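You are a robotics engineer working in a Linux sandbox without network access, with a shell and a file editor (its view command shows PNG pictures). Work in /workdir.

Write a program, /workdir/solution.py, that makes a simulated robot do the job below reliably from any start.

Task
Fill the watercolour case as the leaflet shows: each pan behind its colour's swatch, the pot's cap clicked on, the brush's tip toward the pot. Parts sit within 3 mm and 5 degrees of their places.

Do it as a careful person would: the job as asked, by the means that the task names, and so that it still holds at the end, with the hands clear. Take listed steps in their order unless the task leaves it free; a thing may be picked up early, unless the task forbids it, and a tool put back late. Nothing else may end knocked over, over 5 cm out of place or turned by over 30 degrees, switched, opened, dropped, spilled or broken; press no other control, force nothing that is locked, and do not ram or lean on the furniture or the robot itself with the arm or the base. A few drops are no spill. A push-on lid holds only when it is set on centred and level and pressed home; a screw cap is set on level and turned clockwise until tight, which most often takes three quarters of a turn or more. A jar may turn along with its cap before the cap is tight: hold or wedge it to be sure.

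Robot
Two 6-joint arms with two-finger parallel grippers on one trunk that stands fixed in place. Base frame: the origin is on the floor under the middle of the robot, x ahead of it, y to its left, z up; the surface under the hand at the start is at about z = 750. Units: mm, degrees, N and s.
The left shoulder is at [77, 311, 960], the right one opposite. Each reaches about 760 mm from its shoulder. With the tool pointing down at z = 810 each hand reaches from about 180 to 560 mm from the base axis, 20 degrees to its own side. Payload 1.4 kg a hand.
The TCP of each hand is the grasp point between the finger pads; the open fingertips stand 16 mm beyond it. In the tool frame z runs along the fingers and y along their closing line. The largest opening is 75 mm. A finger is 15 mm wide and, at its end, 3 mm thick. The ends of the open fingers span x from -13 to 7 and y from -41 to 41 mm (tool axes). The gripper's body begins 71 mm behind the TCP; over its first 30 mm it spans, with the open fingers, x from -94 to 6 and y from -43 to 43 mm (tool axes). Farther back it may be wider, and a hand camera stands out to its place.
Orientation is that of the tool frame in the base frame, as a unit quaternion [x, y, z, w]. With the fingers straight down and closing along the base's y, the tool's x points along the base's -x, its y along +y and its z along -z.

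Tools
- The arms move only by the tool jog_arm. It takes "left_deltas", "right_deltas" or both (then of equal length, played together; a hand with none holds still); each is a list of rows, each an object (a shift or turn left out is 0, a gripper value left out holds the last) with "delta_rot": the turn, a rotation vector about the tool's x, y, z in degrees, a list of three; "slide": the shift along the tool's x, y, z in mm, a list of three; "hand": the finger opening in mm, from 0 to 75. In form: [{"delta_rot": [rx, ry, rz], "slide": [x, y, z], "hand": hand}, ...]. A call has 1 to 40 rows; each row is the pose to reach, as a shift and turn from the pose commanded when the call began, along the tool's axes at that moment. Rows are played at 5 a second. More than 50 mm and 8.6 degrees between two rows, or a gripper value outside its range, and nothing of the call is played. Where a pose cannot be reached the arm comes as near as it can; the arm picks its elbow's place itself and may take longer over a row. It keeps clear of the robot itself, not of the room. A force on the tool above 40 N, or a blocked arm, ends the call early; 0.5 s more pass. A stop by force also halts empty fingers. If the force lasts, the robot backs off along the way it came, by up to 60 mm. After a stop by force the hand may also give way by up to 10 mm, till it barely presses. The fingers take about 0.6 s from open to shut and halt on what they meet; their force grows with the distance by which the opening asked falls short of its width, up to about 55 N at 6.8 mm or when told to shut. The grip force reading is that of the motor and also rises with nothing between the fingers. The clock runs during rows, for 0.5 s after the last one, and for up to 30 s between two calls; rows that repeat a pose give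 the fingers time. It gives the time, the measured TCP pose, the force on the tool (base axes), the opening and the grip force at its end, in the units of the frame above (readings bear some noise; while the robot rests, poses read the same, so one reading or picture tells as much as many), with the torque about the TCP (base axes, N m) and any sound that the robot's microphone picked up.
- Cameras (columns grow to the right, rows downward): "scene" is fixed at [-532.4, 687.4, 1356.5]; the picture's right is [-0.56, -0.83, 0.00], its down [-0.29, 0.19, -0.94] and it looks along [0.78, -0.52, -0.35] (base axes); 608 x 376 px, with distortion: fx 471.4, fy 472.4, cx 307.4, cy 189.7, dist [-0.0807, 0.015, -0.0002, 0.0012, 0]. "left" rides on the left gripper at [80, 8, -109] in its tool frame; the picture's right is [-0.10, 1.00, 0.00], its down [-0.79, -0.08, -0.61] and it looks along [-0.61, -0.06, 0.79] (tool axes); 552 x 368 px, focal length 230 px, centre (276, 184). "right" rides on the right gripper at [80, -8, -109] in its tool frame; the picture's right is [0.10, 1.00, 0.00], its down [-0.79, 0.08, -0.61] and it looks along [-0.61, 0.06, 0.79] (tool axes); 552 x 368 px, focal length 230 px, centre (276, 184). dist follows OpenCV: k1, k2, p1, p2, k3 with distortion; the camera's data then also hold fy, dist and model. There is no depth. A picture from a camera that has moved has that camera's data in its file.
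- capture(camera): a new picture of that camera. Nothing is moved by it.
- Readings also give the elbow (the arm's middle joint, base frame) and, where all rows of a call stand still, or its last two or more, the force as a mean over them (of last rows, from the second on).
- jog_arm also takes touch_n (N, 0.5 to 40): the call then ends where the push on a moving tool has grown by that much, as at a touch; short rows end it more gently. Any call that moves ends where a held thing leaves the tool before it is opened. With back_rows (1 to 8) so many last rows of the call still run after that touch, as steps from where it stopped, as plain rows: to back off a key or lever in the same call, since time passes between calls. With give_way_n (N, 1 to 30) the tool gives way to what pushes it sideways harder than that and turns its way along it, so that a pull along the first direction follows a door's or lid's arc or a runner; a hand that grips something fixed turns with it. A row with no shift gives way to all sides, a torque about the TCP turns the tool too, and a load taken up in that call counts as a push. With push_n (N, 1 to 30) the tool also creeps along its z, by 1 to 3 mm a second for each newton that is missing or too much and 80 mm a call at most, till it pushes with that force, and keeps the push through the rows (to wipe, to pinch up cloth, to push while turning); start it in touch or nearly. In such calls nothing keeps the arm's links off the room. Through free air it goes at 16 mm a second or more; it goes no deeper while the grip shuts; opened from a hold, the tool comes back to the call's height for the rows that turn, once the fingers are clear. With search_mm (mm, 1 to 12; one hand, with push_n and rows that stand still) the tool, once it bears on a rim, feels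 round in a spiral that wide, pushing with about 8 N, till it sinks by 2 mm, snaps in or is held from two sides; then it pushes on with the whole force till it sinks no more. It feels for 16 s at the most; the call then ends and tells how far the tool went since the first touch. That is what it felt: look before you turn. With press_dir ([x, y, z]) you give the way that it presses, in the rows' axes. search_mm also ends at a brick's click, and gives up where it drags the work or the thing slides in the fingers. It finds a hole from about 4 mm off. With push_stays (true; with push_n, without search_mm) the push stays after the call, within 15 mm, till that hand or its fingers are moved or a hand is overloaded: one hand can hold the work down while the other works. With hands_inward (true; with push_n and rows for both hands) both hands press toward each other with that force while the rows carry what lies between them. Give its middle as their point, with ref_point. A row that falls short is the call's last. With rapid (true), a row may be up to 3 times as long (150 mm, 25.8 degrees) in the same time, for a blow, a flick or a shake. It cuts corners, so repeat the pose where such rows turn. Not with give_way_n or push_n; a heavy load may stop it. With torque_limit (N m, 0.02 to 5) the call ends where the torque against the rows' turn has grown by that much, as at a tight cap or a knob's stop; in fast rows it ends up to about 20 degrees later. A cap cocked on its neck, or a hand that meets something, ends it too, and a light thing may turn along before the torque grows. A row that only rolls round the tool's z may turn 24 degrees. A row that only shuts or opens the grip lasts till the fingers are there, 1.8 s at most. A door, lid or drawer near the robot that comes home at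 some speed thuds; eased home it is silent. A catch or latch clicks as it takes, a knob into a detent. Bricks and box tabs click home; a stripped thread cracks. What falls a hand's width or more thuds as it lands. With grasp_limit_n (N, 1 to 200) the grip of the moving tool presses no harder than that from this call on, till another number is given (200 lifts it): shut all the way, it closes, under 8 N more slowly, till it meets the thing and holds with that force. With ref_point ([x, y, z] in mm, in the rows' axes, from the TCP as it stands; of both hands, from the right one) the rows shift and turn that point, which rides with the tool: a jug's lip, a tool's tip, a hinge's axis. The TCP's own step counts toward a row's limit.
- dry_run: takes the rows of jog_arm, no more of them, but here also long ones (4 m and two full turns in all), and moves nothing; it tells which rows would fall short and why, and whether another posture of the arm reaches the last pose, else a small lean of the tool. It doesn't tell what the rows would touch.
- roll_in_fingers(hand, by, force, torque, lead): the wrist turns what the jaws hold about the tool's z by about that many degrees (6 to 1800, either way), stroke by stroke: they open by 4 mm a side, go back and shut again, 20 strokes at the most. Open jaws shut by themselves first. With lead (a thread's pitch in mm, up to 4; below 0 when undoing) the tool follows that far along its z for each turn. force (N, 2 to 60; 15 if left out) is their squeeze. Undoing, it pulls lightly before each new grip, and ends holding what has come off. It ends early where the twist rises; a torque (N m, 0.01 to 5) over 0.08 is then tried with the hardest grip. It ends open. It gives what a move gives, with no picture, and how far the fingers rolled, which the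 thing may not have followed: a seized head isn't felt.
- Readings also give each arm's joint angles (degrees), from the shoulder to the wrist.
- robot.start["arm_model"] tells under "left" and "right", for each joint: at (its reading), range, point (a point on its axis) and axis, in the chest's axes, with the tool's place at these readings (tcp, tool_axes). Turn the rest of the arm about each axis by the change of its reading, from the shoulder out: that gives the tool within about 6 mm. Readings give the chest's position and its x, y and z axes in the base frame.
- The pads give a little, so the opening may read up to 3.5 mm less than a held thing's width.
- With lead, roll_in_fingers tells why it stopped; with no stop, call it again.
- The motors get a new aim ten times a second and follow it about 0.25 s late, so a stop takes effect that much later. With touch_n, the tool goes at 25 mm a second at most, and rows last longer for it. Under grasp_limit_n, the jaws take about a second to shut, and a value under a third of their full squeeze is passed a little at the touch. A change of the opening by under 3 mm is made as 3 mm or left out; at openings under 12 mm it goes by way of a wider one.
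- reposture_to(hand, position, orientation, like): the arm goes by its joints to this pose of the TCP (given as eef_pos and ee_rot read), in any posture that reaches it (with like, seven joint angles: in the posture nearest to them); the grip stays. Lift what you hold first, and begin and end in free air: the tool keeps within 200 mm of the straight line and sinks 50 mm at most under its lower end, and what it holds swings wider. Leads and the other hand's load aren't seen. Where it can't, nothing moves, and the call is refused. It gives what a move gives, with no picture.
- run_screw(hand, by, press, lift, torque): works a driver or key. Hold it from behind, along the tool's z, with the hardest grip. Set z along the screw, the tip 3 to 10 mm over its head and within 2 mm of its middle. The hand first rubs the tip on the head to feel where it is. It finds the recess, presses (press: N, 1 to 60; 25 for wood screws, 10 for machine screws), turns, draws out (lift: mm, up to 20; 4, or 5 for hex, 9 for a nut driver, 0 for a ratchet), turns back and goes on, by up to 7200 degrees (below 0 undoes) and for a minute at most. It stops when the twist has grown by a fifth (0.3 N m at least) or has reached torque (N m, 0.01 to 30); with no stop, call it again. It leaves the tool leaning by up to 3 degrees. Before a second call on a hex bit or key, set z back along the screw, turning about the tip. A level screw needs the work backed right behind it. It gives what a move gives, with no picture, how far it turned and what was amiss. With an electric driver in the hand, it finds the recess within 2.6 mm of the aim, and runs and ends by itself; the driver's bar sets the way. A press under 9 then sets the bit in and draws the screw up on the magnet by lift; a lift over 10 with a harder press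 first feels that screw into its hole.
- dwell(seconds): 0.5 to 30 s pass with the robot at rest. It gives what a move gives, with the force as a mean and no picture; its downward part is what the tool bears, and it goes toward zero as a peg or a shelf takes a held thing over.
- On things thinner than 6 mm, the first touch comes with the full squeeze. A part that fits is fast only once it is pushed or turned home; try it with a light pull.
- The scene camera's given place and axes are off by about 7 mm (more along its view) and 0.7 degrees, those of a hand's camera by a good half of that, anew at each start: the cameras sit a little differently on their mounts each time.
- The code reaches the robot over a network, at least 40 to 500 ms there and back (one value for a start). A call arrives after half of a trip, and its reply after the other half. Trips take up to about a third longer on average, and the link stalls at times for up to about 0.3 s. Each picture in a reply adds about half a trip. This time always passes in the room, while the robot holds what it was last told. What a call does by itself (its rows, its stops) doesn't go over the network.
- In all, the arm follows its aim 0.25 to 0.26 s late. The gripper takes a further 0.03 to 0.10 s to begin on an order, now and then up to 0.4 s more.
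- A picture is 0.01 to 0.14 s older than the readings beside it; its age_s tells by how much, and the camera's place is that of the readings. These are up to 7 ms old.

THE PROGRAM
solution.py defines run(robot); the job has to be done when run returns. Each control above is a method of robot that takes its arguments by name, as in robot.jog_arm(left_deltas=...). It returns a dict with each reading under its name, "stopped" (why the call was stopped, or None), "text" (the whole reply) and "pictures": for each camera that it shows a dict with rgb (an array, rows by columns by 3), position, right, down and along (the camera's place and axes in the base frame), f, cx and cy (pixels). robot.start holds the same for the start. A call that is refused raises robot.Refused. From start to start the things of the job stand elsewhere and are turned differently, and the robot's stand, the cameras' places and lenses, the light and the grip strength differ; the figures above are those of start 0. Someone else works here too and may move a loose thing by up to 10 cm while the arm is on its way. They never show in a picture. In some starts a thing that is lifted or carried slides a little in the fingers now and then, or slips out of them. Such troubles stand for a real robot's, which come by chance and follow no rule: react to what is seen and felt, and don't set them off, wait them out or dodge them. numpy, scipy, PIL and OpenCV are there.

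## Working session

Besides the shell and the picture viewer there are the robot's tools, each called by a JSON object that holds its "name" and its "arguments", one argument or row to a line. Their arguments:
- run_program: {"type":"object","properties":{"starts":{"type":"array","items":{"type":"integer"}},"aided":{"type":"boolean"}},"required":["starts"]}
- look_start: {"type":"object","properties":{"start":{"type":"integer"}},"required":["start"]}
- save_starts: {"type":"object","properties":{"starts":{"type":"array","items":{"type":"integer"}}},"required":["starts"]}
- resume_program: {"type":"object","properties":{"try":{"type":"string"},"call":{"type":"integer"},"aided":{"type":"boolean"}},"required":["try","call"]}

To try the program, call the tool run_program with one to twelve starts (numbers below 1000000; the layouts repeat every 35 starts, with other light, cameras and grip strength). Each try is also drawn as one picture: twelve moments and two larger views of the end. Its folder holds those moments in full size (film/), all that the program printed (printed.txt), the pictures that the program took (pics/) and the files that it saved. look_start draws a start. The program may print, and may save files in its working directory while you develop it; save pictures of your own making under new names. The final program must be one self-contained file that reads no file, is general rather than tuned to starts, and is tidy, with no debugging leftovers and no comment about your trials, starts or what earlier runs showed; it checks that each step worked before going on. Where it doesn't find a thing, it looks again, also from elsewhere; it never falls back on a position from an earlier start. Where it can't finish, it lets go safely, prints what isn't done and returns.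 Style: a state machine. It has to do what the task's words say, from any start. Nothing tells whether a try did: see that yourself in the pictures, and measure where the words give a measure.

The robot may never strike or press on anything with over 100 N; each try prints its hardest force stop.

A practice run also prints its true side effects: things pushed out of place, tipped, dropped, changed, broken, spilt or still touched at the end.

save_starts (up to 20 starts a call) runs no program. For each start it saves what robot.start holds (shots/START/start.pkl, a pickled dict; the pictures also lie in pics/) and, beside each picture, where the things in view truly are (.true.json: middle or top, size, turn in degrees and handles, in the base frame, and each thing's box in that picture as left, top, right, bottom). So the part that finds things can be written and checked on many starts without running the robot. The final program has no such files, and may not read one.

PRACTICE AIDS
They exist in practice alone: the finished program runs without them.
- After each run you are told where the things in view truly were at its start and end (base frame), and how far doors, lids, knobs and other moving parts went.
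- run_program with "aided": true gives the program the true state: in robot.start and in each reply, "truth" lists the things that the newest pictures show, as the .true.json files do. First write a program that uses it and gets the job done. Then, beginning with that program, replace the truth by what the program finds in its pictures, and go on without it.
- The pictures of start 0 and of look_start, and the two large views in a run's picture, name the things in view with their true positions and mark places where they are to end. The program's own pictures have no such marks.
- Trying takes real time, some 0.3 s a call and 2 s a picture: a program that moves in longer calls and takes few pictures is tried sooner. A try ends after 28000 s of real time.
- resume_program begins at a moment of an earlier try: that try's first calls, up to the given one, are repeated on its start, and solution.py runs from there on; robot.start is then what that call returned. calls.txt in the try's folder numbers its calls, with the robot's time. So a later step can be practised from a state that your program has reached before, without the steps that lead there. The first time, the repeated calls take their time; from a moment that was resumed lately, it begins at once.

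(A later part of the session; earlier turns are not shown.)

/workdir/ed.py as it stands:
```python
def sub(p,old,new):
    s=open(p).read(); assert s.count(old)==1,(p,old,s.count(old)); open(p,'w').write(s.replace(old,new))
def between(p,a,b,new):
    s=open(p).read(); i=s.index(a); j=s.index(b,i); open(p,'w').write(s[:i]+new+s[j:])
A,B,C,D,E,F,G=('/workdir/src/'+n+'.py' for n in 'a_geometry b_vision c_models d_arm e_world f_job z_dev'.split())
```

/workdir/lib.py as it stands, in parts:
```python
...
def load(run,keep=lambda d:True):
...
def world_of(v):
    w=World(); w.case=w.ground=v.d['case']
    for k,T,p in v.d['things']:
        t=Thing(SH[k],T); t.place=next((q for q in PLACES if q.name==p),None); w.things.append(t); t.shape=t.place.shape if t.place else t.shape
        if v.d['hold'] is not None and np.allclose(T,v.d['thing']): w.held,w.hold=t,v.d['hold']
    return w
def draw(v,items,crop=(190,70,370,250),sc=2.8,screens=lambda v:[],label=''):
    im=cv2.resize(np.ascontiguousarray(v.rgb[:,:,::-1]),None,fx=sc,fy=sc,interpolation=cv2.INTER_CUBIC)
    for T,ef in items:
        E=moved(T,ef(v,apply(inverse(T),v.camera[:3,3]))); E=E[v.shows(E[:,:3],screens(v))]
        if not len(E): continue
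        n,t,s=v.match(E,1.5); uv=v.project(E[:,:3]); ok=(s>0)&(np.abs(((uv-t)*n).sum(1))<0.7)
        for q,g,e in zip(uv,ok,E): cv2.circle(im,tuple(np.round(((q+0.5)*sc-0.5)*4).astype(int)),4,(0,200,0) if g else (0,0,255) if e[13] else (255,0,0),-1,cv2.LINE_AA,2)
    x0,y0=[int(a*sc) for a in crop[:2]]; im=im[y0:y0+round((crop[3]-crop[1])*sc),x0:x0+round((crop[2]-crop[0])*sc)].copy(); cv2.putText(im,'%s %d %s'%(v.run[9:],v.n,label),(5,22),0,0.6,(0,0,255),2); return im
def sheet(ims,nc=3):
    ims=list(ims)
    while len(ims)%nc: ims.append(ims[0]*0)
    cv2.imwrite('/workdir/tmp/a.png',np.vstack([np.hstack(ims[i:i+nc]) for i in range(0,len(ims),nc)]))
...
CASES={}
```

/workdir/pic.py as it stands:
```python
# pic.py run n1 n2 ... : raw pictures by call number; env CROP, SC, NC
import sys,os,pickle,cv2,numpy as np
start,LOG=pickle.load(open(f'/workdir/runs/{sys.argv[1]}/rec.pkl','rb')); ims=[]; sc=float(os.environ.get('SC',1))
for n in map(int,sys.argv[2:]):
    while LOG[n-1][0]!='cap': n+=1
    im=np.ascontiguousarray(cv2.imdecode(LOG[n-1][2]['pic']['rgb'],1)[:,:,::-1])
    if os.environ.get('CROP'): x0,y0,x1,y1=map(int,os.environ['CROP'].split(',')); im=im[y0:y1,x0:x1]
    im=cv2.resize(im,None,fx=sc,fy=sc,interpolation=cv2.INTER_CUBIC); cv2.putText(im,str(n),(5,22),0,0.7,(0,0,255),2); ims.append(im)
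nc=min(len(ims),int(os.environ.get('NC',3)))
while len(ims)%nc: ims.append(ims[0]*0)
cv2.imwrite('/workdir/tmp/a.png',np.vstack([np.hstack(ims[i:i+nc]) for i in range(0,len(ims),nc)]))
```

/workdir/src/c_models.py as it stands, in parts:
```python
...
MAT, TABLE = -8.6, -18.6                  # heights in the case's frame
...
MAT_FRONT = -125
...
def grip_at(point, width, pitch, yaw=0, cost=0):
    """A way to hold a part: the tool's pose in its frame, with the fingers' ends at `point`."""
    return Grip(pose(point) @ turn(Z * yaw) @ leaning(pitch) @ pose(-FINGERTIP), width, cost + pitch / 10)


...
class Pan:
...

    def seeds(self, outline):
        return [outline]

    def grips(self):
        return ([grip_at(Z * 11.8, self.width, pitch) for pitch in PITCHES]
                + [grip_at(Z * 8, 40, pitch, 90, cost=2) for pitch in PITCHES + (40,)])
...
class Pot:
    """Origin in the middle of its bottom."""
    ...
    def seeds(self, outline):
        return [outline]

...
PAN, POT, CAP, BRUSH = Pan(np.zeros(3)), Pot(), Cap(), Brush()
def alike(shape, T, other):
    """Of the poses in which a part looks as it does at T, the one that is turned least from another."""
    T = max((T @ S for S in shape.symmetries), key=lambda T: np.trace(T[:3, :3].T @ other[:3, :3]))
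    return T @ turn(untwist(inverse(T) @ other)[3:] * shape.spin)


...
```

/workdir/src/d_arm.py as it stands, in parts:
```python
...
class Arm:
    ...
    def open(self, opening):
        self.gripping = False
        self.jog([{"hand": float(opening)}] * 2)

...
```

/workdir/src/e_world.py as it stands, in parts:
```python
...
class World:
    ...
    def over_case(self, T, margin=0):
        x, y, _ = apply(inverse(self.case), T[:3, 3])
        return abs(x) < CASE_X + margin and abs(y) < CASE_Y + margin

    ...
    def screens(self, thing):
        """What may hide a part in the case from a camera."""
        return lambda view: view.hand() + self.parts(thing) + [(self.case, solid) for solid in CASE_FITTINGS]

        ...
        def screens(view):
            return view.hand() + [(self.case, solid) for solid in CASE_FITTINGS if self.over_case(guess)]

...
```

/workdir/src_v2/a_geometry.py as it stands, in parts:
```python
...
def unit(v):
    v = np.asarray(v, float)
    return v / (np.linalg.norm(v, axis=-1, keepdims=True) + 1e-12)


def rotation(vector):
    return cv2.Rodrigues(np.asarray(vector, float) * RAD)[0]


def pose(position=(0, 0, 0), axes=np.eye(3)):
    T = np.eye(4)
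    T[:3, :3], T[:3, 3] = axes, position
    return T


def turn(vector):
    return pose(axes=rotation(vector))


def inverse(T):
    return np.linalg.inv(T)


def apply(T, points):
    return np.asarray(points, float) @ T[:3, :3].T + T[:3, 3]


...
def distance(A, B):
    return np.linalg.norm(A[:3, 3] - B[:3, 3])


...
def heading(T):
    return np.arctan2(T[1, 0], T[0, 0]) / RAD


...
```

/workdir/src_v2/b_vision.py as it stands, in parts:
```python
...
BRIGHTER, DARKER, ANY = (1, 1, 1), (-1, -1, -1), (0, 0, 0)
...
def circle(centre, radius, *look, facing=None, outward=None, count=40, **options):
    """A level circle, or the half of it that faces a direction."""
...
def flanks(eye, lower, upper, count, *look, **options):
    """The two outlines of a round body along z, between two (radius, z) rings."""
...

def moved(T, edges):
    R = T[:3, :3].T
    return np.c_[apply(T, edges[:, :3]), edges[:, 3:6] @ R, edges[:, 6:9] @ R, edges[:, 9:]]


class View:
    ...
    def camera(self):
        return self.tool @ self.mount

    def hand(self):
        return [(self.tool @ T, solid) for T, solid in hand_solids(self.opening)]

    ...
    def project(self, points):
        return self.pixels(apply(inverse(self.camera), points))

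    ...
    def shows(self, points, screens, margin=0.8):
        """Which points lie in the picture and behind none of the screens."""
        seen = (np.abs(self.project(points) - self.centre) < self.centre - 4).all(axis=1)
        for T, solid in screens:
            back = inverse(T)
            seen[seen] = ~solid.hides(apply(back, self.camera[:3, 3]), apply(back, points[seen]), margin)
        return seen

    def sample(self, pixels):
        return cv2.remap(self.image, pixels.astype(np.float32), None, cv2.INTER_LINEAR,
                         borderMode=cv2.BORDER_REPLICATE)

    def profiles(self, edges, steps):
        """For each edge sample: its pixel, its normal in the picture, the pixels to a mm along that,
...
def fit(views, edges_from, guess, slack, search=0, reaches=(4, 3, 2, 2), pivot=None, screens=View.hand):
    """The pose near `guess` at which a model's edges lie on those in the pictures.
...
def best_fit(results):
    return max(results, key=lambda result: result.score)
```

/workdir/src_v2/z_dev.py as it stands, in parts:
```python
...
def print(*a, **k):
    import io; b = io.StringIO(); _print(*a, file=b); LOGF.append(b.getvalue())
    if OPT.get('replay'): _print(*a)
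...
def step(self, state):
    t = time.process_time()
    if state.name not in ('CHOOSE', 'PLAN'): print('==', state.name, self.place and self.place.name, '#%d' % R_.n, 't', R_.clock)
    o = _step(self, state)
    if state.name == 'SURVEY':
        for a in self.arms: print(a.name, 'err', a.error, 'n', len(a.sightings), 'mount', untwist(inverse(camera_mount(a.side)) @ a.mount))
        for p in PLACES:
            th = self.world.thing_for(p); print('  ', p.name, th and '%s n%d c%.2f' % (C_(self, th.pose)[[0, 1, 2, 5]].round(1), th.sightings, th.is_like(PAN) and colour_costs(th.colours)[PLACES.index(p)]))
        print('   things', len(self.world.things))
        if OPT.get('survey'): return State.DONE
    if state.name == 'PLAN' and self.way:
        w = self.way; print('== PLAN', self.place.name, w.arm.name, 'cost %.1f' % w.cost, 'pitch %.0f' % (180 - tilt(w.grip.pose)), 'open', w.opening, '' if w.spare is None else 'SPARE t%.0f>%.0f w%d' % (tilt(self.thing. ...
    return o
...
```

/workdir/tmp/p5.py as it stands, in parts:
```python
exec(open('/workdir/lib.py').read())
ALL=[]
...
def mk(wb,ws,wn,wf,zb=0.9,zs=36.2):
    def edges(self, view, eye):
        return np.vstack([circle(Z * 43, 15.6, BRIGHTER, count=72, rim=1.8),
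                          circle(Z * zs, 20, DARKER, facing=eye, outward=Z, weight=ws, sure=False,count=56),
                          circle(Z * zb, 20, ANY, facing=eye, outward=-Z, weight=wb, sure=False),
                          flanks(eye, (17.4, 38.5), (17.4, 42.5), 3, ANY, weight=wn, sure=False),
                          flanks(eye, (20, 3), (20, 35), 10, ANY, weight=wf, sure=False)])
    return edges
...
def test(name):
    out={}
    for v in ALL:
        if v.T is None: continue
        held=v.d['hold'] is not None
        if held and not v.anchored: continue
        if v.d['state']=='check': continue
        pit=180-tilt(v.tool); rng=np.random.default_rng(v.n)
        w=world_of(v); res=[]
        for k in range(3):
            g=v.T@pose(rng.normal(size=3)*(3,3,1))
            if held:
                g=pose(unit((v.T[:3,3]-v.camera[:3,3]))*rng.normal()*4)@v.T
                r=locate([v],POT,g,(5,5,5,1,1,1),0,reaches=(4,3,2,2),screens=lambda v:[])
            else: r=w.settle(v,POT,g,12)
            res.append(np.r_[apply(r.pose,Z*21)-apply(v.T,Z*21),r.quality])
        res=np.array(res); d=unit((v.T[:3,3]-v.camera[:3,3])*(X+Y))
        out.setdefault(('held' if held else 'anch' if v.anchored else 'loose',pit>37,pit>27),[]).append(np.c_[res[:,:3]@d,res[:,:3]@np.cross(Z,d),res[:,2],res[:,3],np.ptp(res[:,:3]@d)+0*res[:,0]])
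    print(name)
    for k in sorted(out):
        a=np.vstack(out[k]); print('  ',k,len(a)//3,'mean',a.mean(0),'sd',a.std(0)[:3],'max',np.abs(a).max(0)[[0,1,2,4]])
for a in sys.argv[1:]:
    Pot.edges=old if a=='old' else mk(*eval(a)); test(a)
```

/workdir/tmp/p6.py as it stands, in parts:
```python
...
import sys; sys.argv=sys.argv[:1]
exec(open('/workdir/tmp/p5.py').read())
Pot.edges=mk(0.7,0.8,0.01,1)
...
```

View /workdir/tmp/a.png

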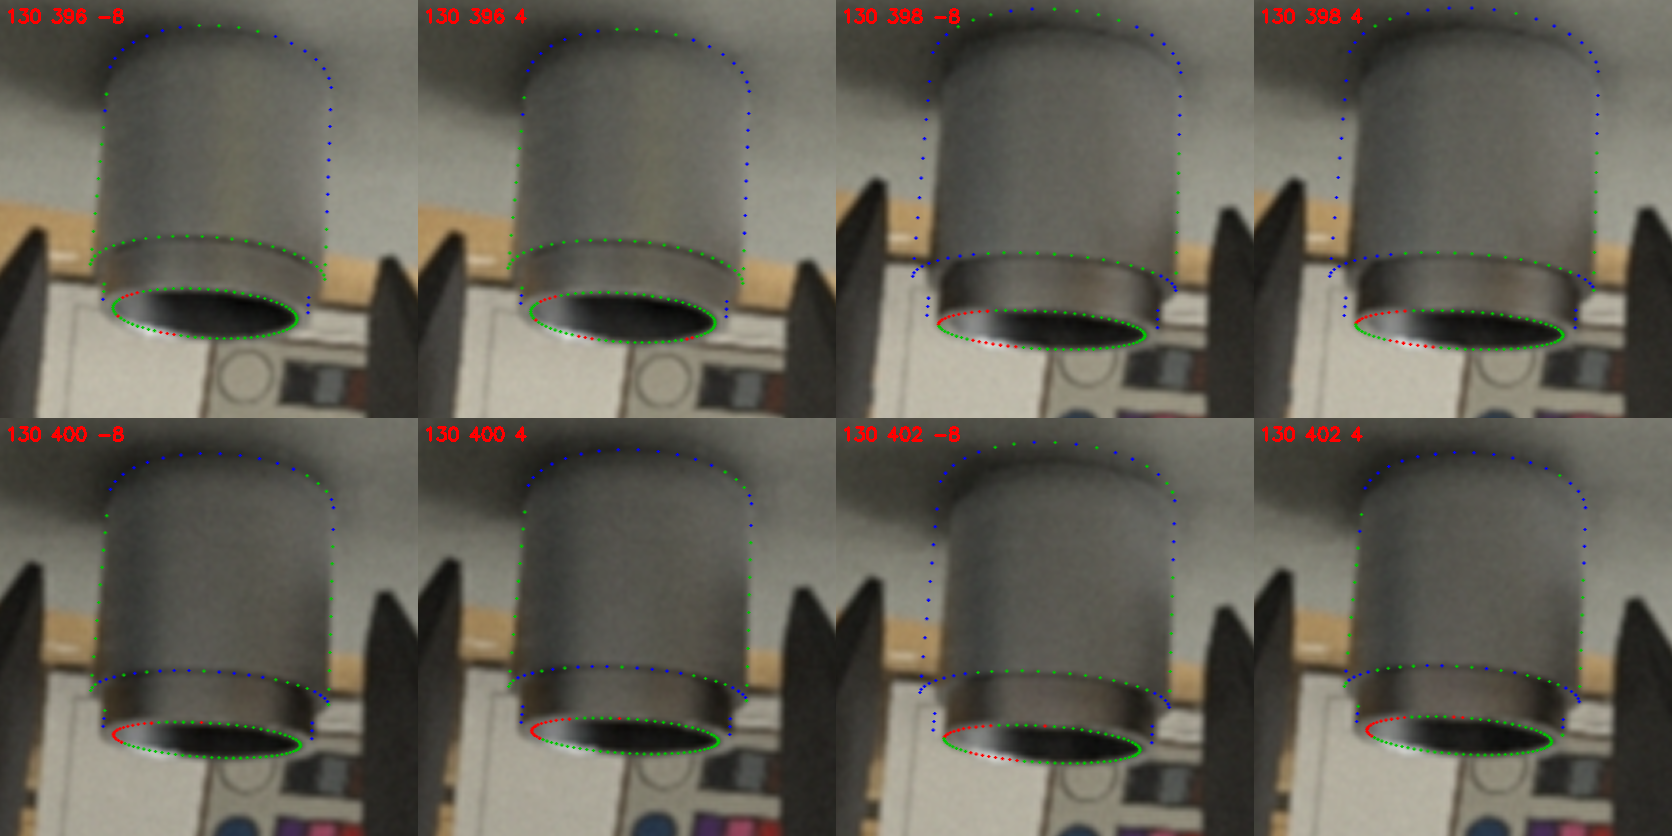

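```bash
cd /workdir; python - <<'E'
s=open('tmp/p5.py').read()
a=s.index('def mk'); b=s.index('rng=np')
s=s[:a]+'''def mk(wb,ws,wn,wf,pw=0.5,look=ANY,nf=10,zb=0.9,zs=36.2):
    def edges(self, view, eye):
        e=np.vstack([circle(Z * 43, 15.6, BRIGHTER, count=72, rim=1.8),
                          circle(Z * zs, 20, DARKER, facing=eye, outward=Z, weight=ws, sure=False,count=56),
                          circle(Z * zb, 20, look, facing=eye, outward=-Z, weight=wb, sure=False),
                          flanks(eye, (17.4, 38.5), (17.4, 42.5), 3, ANY, weight=wn, sure=False),
                          flanks(eye, (20, 3), (20, 35), nf, ANY, weight=wf, sure=False)])
        e[:,12]*=np.linalg.norm(np.cross(e[:,3:6],unit(e[:,:3]-eye)),axis=1)**pw
        return e
    return edges
'''+s[b:]
s=s.replace("    for k in sorted(out):","    for k in sorted(out):\n        if k[0]=='anch': continue")
open('tmp/p5.py','w').write(s)
E
(OMP_NUM_THREADS=1 python tmp/p5.py "0.7,0.8,0.01,1,1" "0.7,0.8,0.7,1,1,DARKER,14" > tmp/o1.txt &  OMP_NUM_THREADS=1 python tmp/p5.py "0.7,0.8,0.01,1,1,DARKER,14" "0.7,0.8,0.01,1,0.5,DARKER,14" > tmp/o2.txt; wait; cat tmp/o1.txt tmp/o2.txt | sed 's/np.//g')
```

```text
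0.7,0.8,0.01,1,1
   ('held', False_, False_) 78 mean [-0.11 -0.32  0.3   0.94  0.46] sd [0.74 0.47 0.7 ] max [5.51 1.88 3.82 5.88]
   ('held', False_, True_) 48 mean [-0.38 -0.2   0.34  0.92  0.64] sd [1.1  0.58 0.53] max [8.69 1.84 2.79 8.5 ]
   ('held', True_, True_) 8 mean [ 0.19 -0.   -0.24  0.63  0.36] sd [0.64 0.3  0.4 ] max [1.5  0.51 0.88 0.83]
   ('loose', False_, False_) 37 mean [-0.23 -3.25 -1.    0.96  0.14] sd [0.85 1.83 0.77] max [2.03 6.61 5.24 2.92]
   ('loose', False_, True_) 18 mean [-0.65 -2.51 -0.17  0.96  0.02] sd [0.91 1.24 0.78] max [2.38 3.89 1.62 0.07]
   ('loose', True_, True_) 5 mean [-1.82 -1.98 -2.12  0.83  1.57] sd [1.94 1.28 0.53] max [7.42 2.73 2.6  7.6 ]
0.7,0.8,0.7,1,1,DARKER,14
   ('held', False_, False_) 78 mean [-0.11 -0.31  0.3   0.94  0.31] sd [0.59 0.47 0.67] max [2.59 1.89 3.82 2.17]
   ('held', False_, True_) 48 mean [-0.25 -0.2   0.31  0.92  0.41] sd [0.66 0.58 0.42] max [2.42 1.83 1.93 1.8 ]
   ('held', True_, True_) 8 mean [ 0.1  -0.01 -0.22  0.63  0.29] sd [0.74 0.31 0.42] max [1.69 0.52 0.89 0.46]
   ('loose', False_, False_) 37 mean [-0.12 -3.28 -1.05  0.95  0.13] sd [0.82 1.8  0.73] max [1.85 6.59 4.28 2.36]
   ('loose', False_, True_) 18 mean [-0.59 -2.28 -0.17  0.94  0.42] sd [1.16 1.71 0.85] max [6.46 5.72 1.74 4.25]
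   ('loose', True_, True_) 5 mean [-0.44 -1.84 -2.46  0.82  0.13] sd [0.66 2.15 0.45] max [1.44 6.07 3.07 0.49]
0.7,0.8,0.01,1,1,DARKER,14
   ('held', False_, False_) 78 mean [-0.1  -0.31  0.3   0.94  0.31] sd [0.58 0.47 0.66] max [2.48 1.89 3.81 2.01]
   ('held', False_, True_) 48 mean [-0.17 -0.18  0.28  0.92  0.37] sd [0.62 0.58 0.42] max [2.35 1.82 1.9  1.7 ]
   ('held', True_, True_) 8 mean [ 0.2   0.02 -0.25  0.62  0.3 ] sd [0.73 0.29 0.42] max [1.65 0.51 0.9  0.55]
   ('loose', False_, False_) 37 mean [-0.09 -3.29 -1.06  0.95  0.12] sd [0.82 1.8  0.72] max [1.83 6.58 4.18 2.25]
   ('loose', False_, True_) 18 mean [-0.49 -2.35 -0.2   0.94  0.33] sd [1.02 1.6  0.88] max [4.69 5.13 1.85 5.6 ]
   ('loose', True_, True_) 5 mean [-0.32 -2.37 -2.5   0.85  0.05] sd [0.71 0.39 0.44] max [1.36 2.95 3.13 0.12]
0.7,0.8,0.01,1,0.5,DARKER,14
   ('held', False_, False_) 78 mean [-0.07 -0.32  0.26  0.95  0.24] sd [0.56 0.47 0.66] max [2.33 1.9  3.82 1.54]
   ('held', False_, True_) 48 mean [-0.18 -0.2   0.26  0.93  0.3 ] sd [0.62 0.58 0.42] max [2.37 1.82 1.88 1.27]
   ('held', True_, True_) 8 mean [ 0.32 -0.01 -0.29  0.64  0.28] sd [0.76 0.29 0.42] max [1.64 0.5  0.95 0.57]
   ('loose', False_, False_) 37 mean [-0.06 -3.3  -1.11  0.95  0.12] sd [0.8  1.81 0.77] max [1.74 6.5  4.58 2.43]
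   ('loose', False_, True_) 18 mean [-0.43 -2.51 -0.26  0.96  0.03] sd [0.88 1.23 0.84] max [2.15 3.88 1.85 0.36]
   ('loose', True_, True_) 5 mean [-1.06 -2.06 -2.35  0.83  1.79] sd [2.15 1.29 0.73] max [8.51 2.91 3.14 8.77]
```

```bash
cd /workdir; python - <<'E'
s=open('tmp/p5.py').read()
s=s.replace("for a in sys.argv[1:]:","""MODE=int(os.environ.get('MODE',0))
if MODE:
    def locate(views, shape, guess, slack, search=0, **options):
        d=unit(apply(inverse(guess),views[0].camera[:3,3])-Z*30); d=d if MODE==1 else unit(d*(X+Y))
        starts = [guess @ pose(d * slide) for slide in (0,4,-4)]
        result = best_fit(fit(views, shape.edges, T, slack, reach, **options) for T in starts for reach in {0, search})
        return result._replace(pose=alike(shape, result.pose, guess))
for a in sys.argv[1:]:""")
open('tmp/p5.py','w').write(s)
E
(MODE=1 OMP_NUM_THREADS=1 python tmp/p5.py "0.7,0.8,0.01,1,0.75,DARKER,14"  > tmp/o1.txt &  (OMP_NUM_THREADS=1 python tmp/p5.py "0.7,0.8,0.01,1,0.75,DARKER,14";MODE=2 OMP_NUM_THREADS=1 python tmp/p5.py "0.7,0.8,0.01,1,0.75,DARKER,14") > tmp/o2.txt; wait; cat tmp/o1.txt tmp/o2.txt | sed 's/np.//g')
```

```text
0.7,0.8,0.01,1,0.75,DARKER,14
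   ('held', False_, False_) 78 mean [-0.04 -0.32  0.25  0.95  0.18] sd [0.52 0.47 0.64] max [2.07 1.89 3.91 1.  ]
   ('held', False_, True_) 48 mean [-0.12 -0.19  0.26  0.93  0.22] sd [0.61 0.58 0.42] max [2.56 1.82 1.96 1.  ]
   ('held', True_, True_) 8 mean [ 0.33  0.01 -0.28  0.64  0.22] sd [0.72 0.29 0.41] max [1.39 0.51 0.93 0.55]
   ('loose', False_, False_) 37 mean [ 0.3  -3.32 -1.36  0.95  0.18] sd [0.79 1.81 0.8 ] max [1.84 6.59 4.28 1.58]
   ('loose', False_, True_) 18 mean [-0.3  -2.53 -0.3   0.96  0.06] sd [0.96 1.23 0.93] max [2.15 3.88 2.23 0.23]
   ('loose', True_, True_) 5 mean [-0.08 -2.39 -2.59  0.86  0.08] sd [0.78 0.4  0.52] max [1.21 2.97 3.4  0.2 ]
0.7,0.8,0.01,1,0.75,DARKER,14
   ('held', False_, False_) 78 mean [-0.09 -0.32  0.28  0.95  0.27] sd [0.57 0.47 0.66] max [2.39 1.89 3.8  1.81]
   ('held', False_, True_) 48 mean [-0.17 -0.19  0.27  0.93  0.34] sd [0.62 0.58 0.42] max [2.35 1.82 1.89 1.52]
   ('held', True_, True_) 8 mean [ 0.25  0.01 -0.26  0.63  0.3 ] sd [0.74 0.29 0.42] max [1.67 0.51 0.92 0.59]
   ('loose', False_, False_) 37 mean [-0.07 -3.29 -1.09  0.95  0.11] sd [0.8  1.81 0.74] max [1.78 6.59 4.28 2.17]
   ('loose', False_, True_) 18 mean [-0.4  -2.51 -0.26  0.96  0.03] sd [0.86 1.23 0.84] max [2.16 3.88 1.83 0.31]
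   ('loose', True_, True_) 5 mean [-0.38 -2.37 -2.49  0.86  0.04] sd [0.72 0.39 0.43] max [1.31 2.94 3.14 0.09]
0.7,0.8,0.01,1,0.75,DARKER,14
   ('held', False_, False_) 78 mean [-0.06 -0.32  0.26  0.95  0.24] sd [0.54 0.47 0.65] max [2.39 1.89 3.91 1.49]
   ('held', False_, True_) 48 mean [-0.12 -0.19  0.26  0.93  0.31] sd [0.64 0.58 0.42] max [2.57 1.82 1.96 1.38]
   ('held', True_, True_) 8 mean [ 0.3   0.01 -0.28  0.64  0.23] sd [0.72 0.29 0.42] max [1.41 0.51 0.94 0.56]
   ('loose', False_, False_) 37 mean [-0.07 -3.29 -1.09  0.96  0.15] sd [0.78 1.81 0.74] max [1.79 6.59 4.28 2.11]
   ('loose', False_, True_) 18 mean [-0.39 -2.53 -0.26  0.96  0.04] sd [0.84 1.24 0.84] max [2.15 3.88 1.73 0.17]
   ('loose', True_, True_) 5 mean [-0.41 -2.37 -2.48  0.85  0.47] sd [0.94 0.39 0.45] max [3.   2.97 3.14 2.18]
```

```bash
cd /workdir; python - <<'E'
from ed import *
between(C,'''        return np.vstack([circle(Z * 43, 15.6''','''    def seeds(self, outline):
        return [outline]

    def grips(self):
        return [grip_at(Z * 24''','''        edges = np.vstack([circle(Z * 43, 15.6, BRIGHTER, count=72, rim=1.8),
                           circle(Z * 36.2, 20, DARKER, facing=eye, outward=Z, count=56, weight=0.8, sure=False),
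                           circle(Z * 0.9, 20, DARKER, facing=eye, outward=-Z, weight=0.7, sure=False),
                           flanks(eye, (20, 3), (20, 35), 14, ANY, sure=False)])
        return evened(edges, eye)

''')
sub(B,'''def moved(T, edges):''','''def evened(edges, eye):
    """Samples that crowd together in the picture count for less."""
    spacing = np.linalg.norm(np.cross(edges[:, 3:6], unit(edges[:, :3] - eye)), axis=1, keepdims=True)
    return np.c_[edges[:, :12], edges[:, 12:14] * spacing ** 0.75, edges[:, 14:]]


def moved(T, edges):''')
E
awk '/PLAN water pot/{f=1} f' runs/024_start141/log.txt | head -50 | cut -c1-200; SC=0.78 NC=4 python pic.py 024_start141 486 488 491 494 496 498 500 502 504 506 510 514
```

```text
== PLAN water pot right cost 4.8 pitch 34 open 54  cpu 3.5
== PICK water pot #473 t 666.8
   #478 none q0.99 s0.08 reloc [90.7 -215.6 -9.7 64.2] t0 q0.96/0.79 fz-10.0 miss [-1.1 -6.6 48.4] err[0.8 -0.6 -1.6]
   #480 none q0.86 s0.03 reloc [91.6 -217.9 -9.2 64.2] t0 q0.94/0.72 fz-9.2 miss [-0.3 -3.7 15.1] err[1.6 -2.9 -1.1]
   #482 none q0.88 s0.04 reloc [90.6 -218.4 -8.6 64.2] t0 q0.88/0.71 fz-8.6 miss [0.4 0.1 -2.0] err[0.4 -3.3 -0.5]
   #484 none q0.93 s0.04 reloc [90.8 -217.9 -8.1 64.2] t0 q0.97/0.76 fz-8.2 miss [-3.2 0.8 -2.5] err[0.8 -2.8 0.0]
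   #486 none q0.93 s0.04 reloc [90.7 -218.0 -8.8 64.2] t0 q0.93/0.77 fz-8.8 miss [1.8 0.7 0.2] err[0.7 -3.0 -0.7]
   #488 none q0.90 s0.04 hold [0.7 -0.8 -0.3] q0.97/0.76 w 39.1 err[0.6 -2.1 -0.7]
== PUT water pot #489 t 694.9
 ! #490 t=697.7 ['stopped in row 8 (right hand): the held thing left the tool; the commanded pose is now the measured one']
put: stopped in row 8 (right hand): the held thing left the tool; the commanded pose is now the measured one
== RECOVER water pot #490 t 697.7
== PLAN water pot right cost 3.9 pitch 29 open 54  cpu 5.4
== PICK water pot #492 t 701.5
   #494 A0.9 q0.98 s0.22 RELOC FAILED [-3.5 -149.5 -8.6 155.6] t0 q0.25/0.12 fz-10.6 miss [2.0 -1.2 45.1] err[-54.5 44.5 0.5] TILT90
== SEARCH water pot #494 t 710.5
   #496 A1.8 q0.88 s0.75
   #498 A1.3 q0.94 s0.38
   #500 A1.4 q0.87 s0.64
   #502 A0.8 q0.92 s0.49
   #504 A2.2 q0.77 s0.62
   #506 A0.4 q0.92 s0.38
   #508 A1.4 q0.90 s0.40
   #510 A1.6 q0.90 s0.58
   #512 A1.5 q0.88 s0.65
   #514 A0.6 q0.95 s0.57
   #516 none q0.41 s0.30
   #518 none q0.91 s0.08
   #520 A0.6 q0.92 s0.67
   #522 A1.8 q0.95 s0.72
   #524 none q0.70 s0.09
   #526 A1.7 q0.91 s0.27
   #529 A2.1 q0.86 s0.71
   #531 A1.5 q0.82 s0.46
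   #533 A0.4 q0.81 s0.50
   #535 A1.4 q0.95 s0.65
   #537 A2.0 q0.84 s0.68
   #539 none q0.68 s0.06
   #541 A1.4 q0.82 s0.44
   #543 A1.8 q0.78 s0.54
 ! searched water pot None true ([621.0, -194.0, 781.0], -6.0, 90) None
== SEARCH water pot #543 t 822.2
   #546 A1.0 q0.87 s0.65
   #548 A0.7 q0.93 s0.48
   #550 A2.0 q0.84 s0.51
   #552 A0.6 q0.93 s0.69
   #554 A2.0 q0.84 s0.65
   #556 A0.2 q0.96 s0.22
   #558 A1.2 q0.84 s0.40
   #560 A1.2 q0.90 s0.64
```

View /workdir/tmp/a.png

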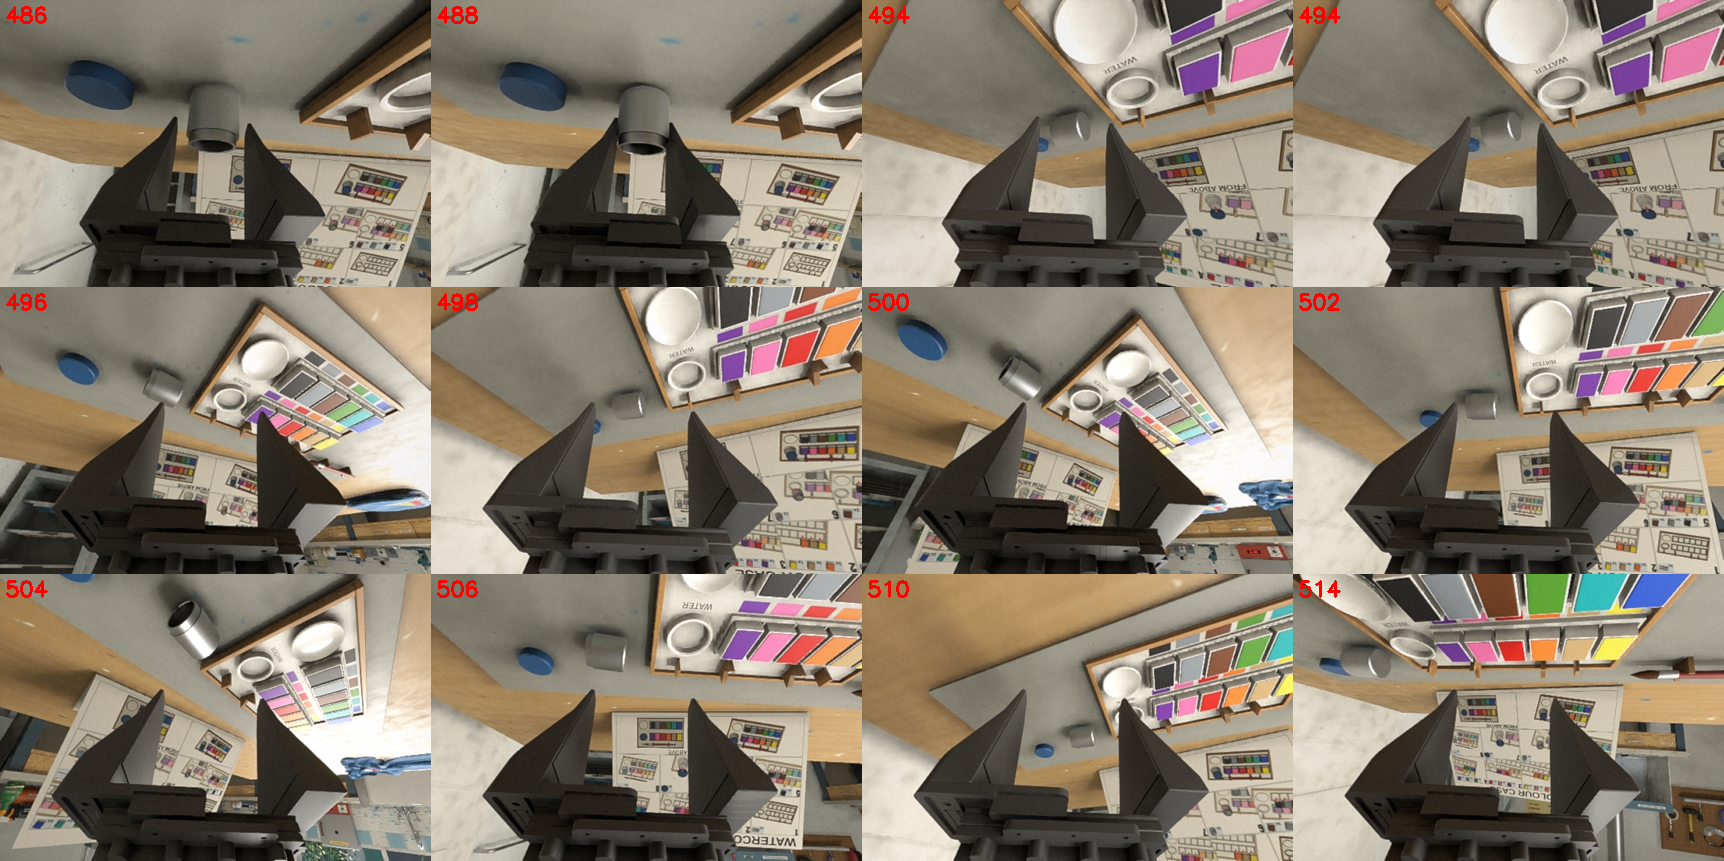

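```bash
cd /workdir; cat > tmp/t1.py <<'E'
exec(open('/workdir/lib.py').read())
def tumbled_edges(self, view, eye):
    (_, bottom), *_, (_, top) = self.profile
    edges = [circle(Z * z, radius, ANY, facing=None if (z == bottom > eye[2] or z == top < eye[2]) else eye, play=0.4)
             for radius, z in self.profile]
    edges += [flanks(eye, (radius, low + 1), (radius, high - 1), round((high - low) / 2.5), ANY, play=0.4)
              for (_, low), (radius, high) in zip(self.profile, self.profile[1:])]
    if eye[2] > 43 + 0.15*np.hypot(*eye[:2]): edges.append(circle(Z*43,15.6,BRIGHTER,rim=1.8))
    return evened(np.vstack(edges), eye)
Pot.profile=((20,0.9),(20,36.2),(17.4,43)); Pot.tumbled_edges=tumbled_edges; Pot.middle=Z*21.5
def grain(view):
    slope = cv2.Sobel(view.image, -1, 1, 0) / 8 + 1j * cv2.Sobel(view.image, -1, 0, 1) / 8
    field = np.square(slope).sum(axis=2) / (np.square(np.abs(slope)).sum(axis=2) + EPS)
    return cv2.GaussianBlur(np.dstack([field.real, field.imag]).astype(np.float32), (0, 0), SIG)
EPS=float(os.environ.get('EPS',12)); SIG=float(os.environ.get('SIG',1.2))
def scan(views, edges_from, poses, reach=24):
    shifts = np.array(list(itertools.product(*[np.arange(-reach, reach, 3.0)] * 2, [0])))
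    grains, found = [grain(view) for view in views], []
    for T in poses:
        scores = 0
        for view, field in zip(views, grains):
            edges = moved(T, edges_from(view, apply(inverse(T), view.camera[:3, 3])))[::2]
            x, y = view.profiles(edges, np.zeros(1))[1].T
            seen = cv2.remap(field, view.project(edges[:, :3] + shifts[:, None]).astype(np.float32), None, cv2.INTER_NEAREST)
            scores += np.einsum("snc,cn,n->s", seen, [x * x - y * y, 2 * x * y], edges[:, 12]) / edges[:, 12].sum()
        found.append((scores.max(), pose(shifts[scores.argmax()]) @ T))
    return sorted(found, key=lambda f: -f[0])
V=load('024_start141',lambda d:495<d['n']<545); ns=sorted(V); ims=[]
for a,b in list(zip(ns[::2],ns[1::2]))[:int(os.environ.get('N',12))]:
    vs=[V[a],V[b]]; w=world_of(vs[0]); t=time.process_time()
    tc=CASES['024_start141']; C=pose((*tc['centre'][:2],768.6),rotation(Z*(tc['yaw']+90))); true=apply(w.case@inverse(C),(621,-194,781))
    cells=[apply(w.case,(x,y,(MAT if x>MAT_FRONT else TABLE)+20)) for x in range(-260,200,48) for y in range(-400,400,48)]
    cells=[c for c in cells if not w.over_case(pose(c),-5) and all(v.shows(c[None],v.hand())[0] and np.linalg.norm(c-v.camera[:3,3])<330 for v in vs)]
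    poses=[pose(c)@turn(Z*h)@turn(Y*90)@pose(-POT.middle) for c in cells for h in range(0,360,20)]
    F=scan(vs,POT.tumbled_edges,poses); t1=time.process_time()
    print(a,b,len(cells),'cpu %.1f'%(t1-t),'rank of true',next((k for k,(s,T) in enumerate(F) if np.linalg.norm(apply(T,POT.middle)-true)<8),None))
    R=[(s,fit(vs,POT.tumbled_edges,T,(10,10,1,1,1,15),reaches=(6,4,3,2,2),pivot=pose(apply(T,POT.middle)),screens=w.screens(None))) for s,T in F[:15]]
    seen=[]
    for s,r in sorted(R,key=lambda r:-r[1].score):
        if any(distance(r.pose,o)<5 for o in seen): continue
        seen.append(r.pose)
        if len(seen)<4: print('    scan %.2f q%.2f sup%.2f sc%.2f'%(s,r.quality,r.support,r.score),apply(r.pose,POT.middle)-true,r.pose[:3,2])
    if seen and len(ims)<12:
        for v in vs:
            c=np.clip(v.project(true).astype(int),50,(500,318)); ims.append(draw(v,[(seen[0],POT.tumbled_edges)],crop=(c[0]-50,c[1]-50,c[0]+50,c[1]+50),sc=3))
sheet(ims,6)
E
OMP_NUM_THREADS=1 python tmp/t1.py
```

```text
496 498 12 cpu 1.2 rank of true 0
    scan 0.63 q0.77 sup1.48 sc0.61 [-0.07 -0.12 -0.53] [-0.08 -1.   -0.  ]
    scan 0.51 q0.55 sup1.06 sc0.48 [ 0.22  0.29 -0.8 ] [0.09 1.   0.  ]
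    scan 0.64 q0.37 sup0.75 sc0.30 [-7.54  0.53 -1.2 ] [-0.12 -0.99 -0.01]
500 502 11 cpu 1.1 rank of true 0
    scan 0.74 q0.80 sup1.39 sc0.67 [-0.36  0.24 -0.45] [-0.07 -1.   -0.01]
    scan 0.58 q0.57 sup1.13 sc0.50 [-0.18  0.42 -0.62] [0.09 1.   0.  ]
    scan 0.60 q0.43 sup0.77 sc0.32 [-6.77  0.7  -1.42] [-0. -1. -0.]
504 506 14 cpu 1.4 rank of true 0
    scan 0.85 q0.77 sup1.23 sc0.69 [-0.78  0.41  0.01] [-0.08 -1.   -0.01]
    scan 0.69 q0.64 sup1.14 sc0.52 [-0.23  5.68 -0.02] [0.09 1.   0.  ]
    scan 0.49 q0.49 sup0.86 sc0.39 [-0.41  0.91 -0.28] [-0.02  1.    0.01]
508 510 18 cpu 1.7 rank of true None
    scan 0.63 q0.42 sup0.60 sc0.36 [-14.45  30.46  -0.99] [-0.11  0.99 -0.01]
    scan 0.56 q0.39 sup0.59 sc0.33 [-68.62  29.08  -0.76] [-0.09  1.   -0.01]
    scan 0.41 q0.30 sup0.52 sc0.32 [-169.72  198.43   -1.07] [-0.09  1.    0.  ]
512 514 5 cpu 0.5 rank of true None
    scan 0.36 q0.38 sup0.58 sc0.31 [ 48.55 270.99  -0.48] [-0.13  0.99  0.  ]
    scan 0.35 q0.30 sup0.54 sc0.28 [ 58.45 252.04  -0.08] [0.59 0.81 0.  ]
    scan 0.34 q0.33 sup0.48 sc0.28 [ 9.04 34.82 -0.88] [0.99 0.17 0.  ]
516 518 22 cpu 2.0 rank of true 0
    scan 0.81 q0.69 sup1.24 sc0.65 [ 0.05 -0.1  -1.46] [-0.08 -1.    0.  ]
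    scan 0.71 q0.55 sup0.93 sc0.52 [ 1.52  2.48 -1.87] [ 0.19  0.98 -0.01]
    scan 0.49 q0.30 sup0.50 sc0.27 [ -2.11 -28.25  -1.05] [-0.54  0.84  0.  ]
520 522 10 cpu 1.0 rank of true None
    scan 0.34 q0.24 sup0.42 sc0.26 [-161.36  293.67   -1.41] [ 0.73  0.68 -0.01]
    scan 0.34 q0.27 sup0.53 sc0.24 [-174.5   292.01   -1.42] [ 0.08  1.   -0.  ]
    scan 0.34 q0.29 sup0.53 sc0.24 [-172.58  167.88   -1.28] [ 0.12 -0.99 -0.  ]
524 526 21 cpu 1.9 rank of true None
    scan 0.38 q0.25 sup0.42 sc0.23 [-169.79   53.12   -1.36] [ 0.1   0.99 -0.  ]
    scan 0.37 q0.25 sup0.42 sc0.22 [-157.54 -186.36   -1.19] [ 0.03 -1.    0.  ]
    scan 0.44 q0.21 sup0.35 sc0.20 [-201.89   38.73  -11.04] [ 0.07  1.   -0.  ]
529 531 11 cpu 1.1 rank of true None
    scan 0.33 q0.26 sup0.48 sc0.24 [ 44.95 411.95  -1.38] [-0.97 -0.26 -0.01]
    scan 0.36 q0.23 sup0.42 sc0.22 [ 44.84 302.38  -0.63] [-0.2  -0.98  0.  ]
    scan 0.31 q0.22 sup0.29 sc0.22 [ 59.17 371.97  -0.45] [ 0.14 -0.99 -0.  ]
533 535 15 cpu 2.0 rank of true None
    scan 0.35 q0.35 sup0.70 sc0.31 [-163.4   307.55   -1.12] [ 1.    0.03 -0.  ]
    scan 0.38 q0.29 sup0.47 sc0.27 [-171.38  309.57   -1.33] [-0.1   0.99  0.  ]
    scan 0.39 q0.30 sup0.55 sc0.24 [-175.43  302.82   -1.3 ] [ 0.14 -0.99 -0.  ]
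537 539 17 cpu 2.3 rank of true None
    scan 0.39 q0.28 sup0.52 sc0.27 [ 42.73 412.97  -1.51] [-1.   -0.09  0.  ]
    scan 0.33 q0.27 sup0.48 sc0.26 [ 44.25 416.21  -1.69] [-0.97 -0.22 -0.01]
    scan 0.40 q0.26 sup0.49 sc0.25 [ 41.58 509.84  -0.95] [-0.92 -0.39  0.  ]
541 543 18 cpu 2.1 rank of true None
    scan 0.31 q0.21 sup0.39 sc0.20 [-175.47  504.23   -1.12] [ 0.02 -1.    0.  ]
    scan 0.31 q0.18 sup0.30 sc0.19 [-14.34 501.75  -0.71] [ 1.   -0.08 -0.  ]
    scan 0.34 q0.16 sup0.30 sc0.16 [-169.77  561.29   -0.92] [1.   0.02 0.  ]
```

View /workdir/tmp/a.png

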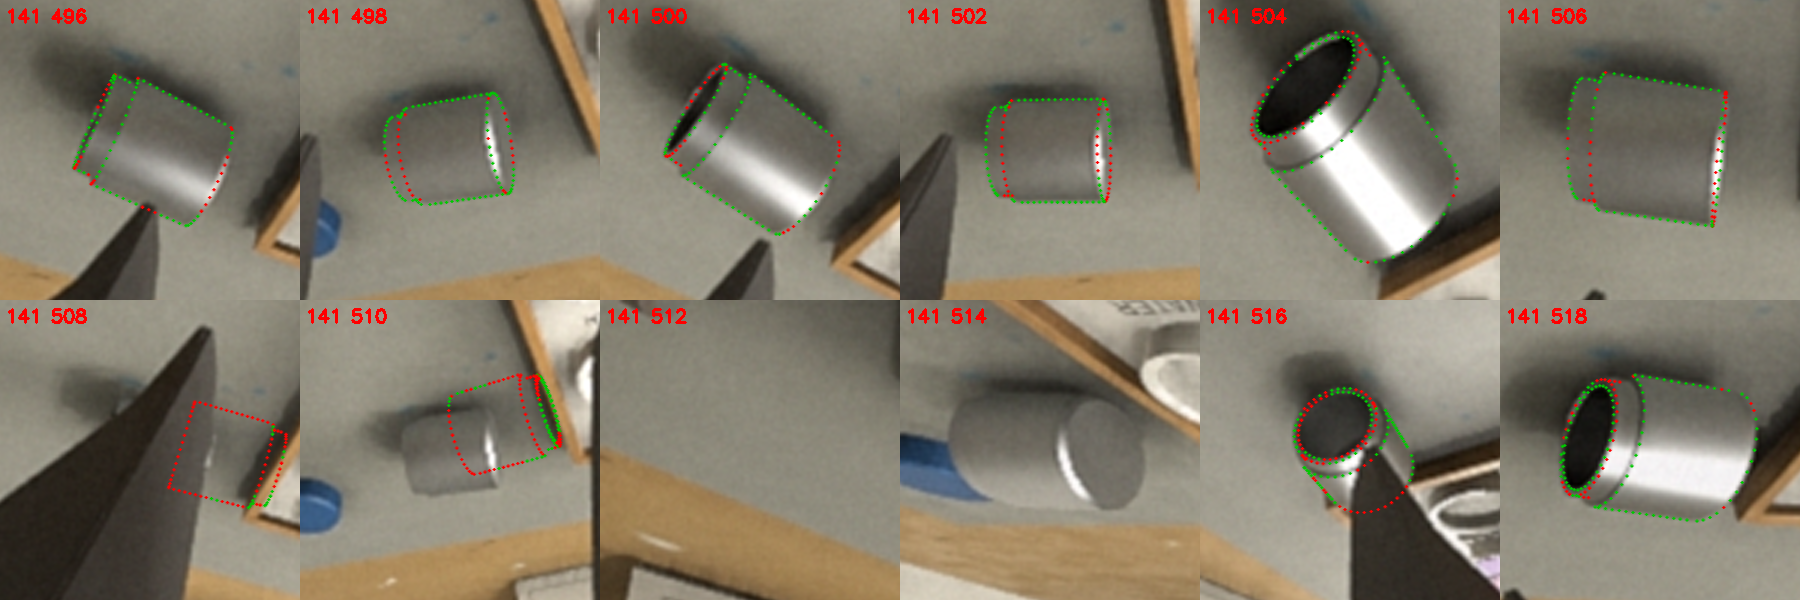

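```bash
cd /workdir; cp -r src src_v3; cat > tmp/m1.py <<'E'
exec(open('/workdir/lib.py').read())
for run in sorted(glob.glob('runs/02[124]_*')):
    run=run[5:]; V=load(run,lambda d:d['state']=='survey' and d['anchored']); out={}
    for v in V.values():
        c=v.d['case']; f=apply(c,X*MAT_FRONT)[0]
        for y in (-140,0,140):
            xs=np.arange(-40,30,1.0); P=np.c_[f+xs,y+0*xs,c[2,3]+TABLE+0*xs]
            if v.shows(P,v.hand()).all():
                col=v.sample(v.project(P)[None])[0]; wood=(col[:,0]-col[:,2])/col.sum(1); k=np.argmin(np.gradient(wood))
                if wood[:k].mean()>0.08: out.setdefault(y,[]).append(xs[k])
    print(run,'yaw %.1f'%heading(c),c[:2,3].round(),{y:np.median(a) for y,a in sorted(out.items())})
E
OMP_NUM_THREADS=1 python tmp/m1.py 2>&1 | sed 's/np.float64//g'
```

```text
021_start106 yaw 1.9 [570.  -4.] {-140: (4.5), 0: (1.0), 140: (-4.0)}
021_start107 yaw -1.4 [ 517. -145.] {-140: (1.0), 0: (4.0), 140: (7.5)}
021_start109 yaw 1.2 [518.  42.] {-140: (4.5), 0: (1.0), 140: (-1.5)}
021_start112 yaw 0.2 [516. -39.] {-140: (1.0), 0: (0.0), 140: (0.5)}
021_start122 yaw -1.3 [563.  -5.] {-140: (-3.0), 0: (0.0), 140: (3.0)}
021_start127 yaw 1.6 [572. -48.] {-140: (3.0), 0: (-2.0), 140: (-5.5)}
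022_start103 yaw -1.5 [ 511. -138.] {-140: (0.0), 0: (4.0)}
022_start106 yaw 1.8 [570.  -5.] {-140: (4.5), 0: (1.0), 140: (-4.0)}
022_start107 yaw -1.5 [ 516. -146.] {-140: (1.0), 0: (4.0), 140: (8.5)}
022_start112 yaw 0.2 [516. -39.] {-140: (1.0), 0: (0.0), 140: (0.5)}
022_start17 yaw -1.5 [563.  -6.] {-140: (-3.0), 0: (0.0), 140: (4.0)}
022_start31 yaw -3.5 [527.  31.] {-140: (-10.0), 0: (-2.0), 140: (7.0)}
022_start78 yaw 2.3 [515.  -7.] {-140: (6.0), 0: (-1.0), 140: (-6.5)}
022_start79 yaw -1.7 [519.   8.] {-140: (-3.5), 0: (0.0), 140: (4.5)}
024_start106 yaw 1.9 [570.  -4.] {-140: (4.5), 0: (1.0), 140: (-4.0)}
024_start112 yaw 0.3 [516. -39.] {-140: (1.0), 0: (0.0), 140: (0.0)}
024_start130 yaw -0.6 [572.   8.] {-140: (-1.0), 0: (0.0), 140: (2.0)}
024_start138 yaw -1.4 [ 511. -138.] {-140: (0.0), 0: (3.5)}
024_start141 yaw 1.5 [570.  -5.] {-140: (3.5), 0: (-0.5), 140: (-4.0)}
024_start144 yaw 1.2 [518.  41.] {-140: (4.5), 0: (1.0), 140: (-1.5)}
```

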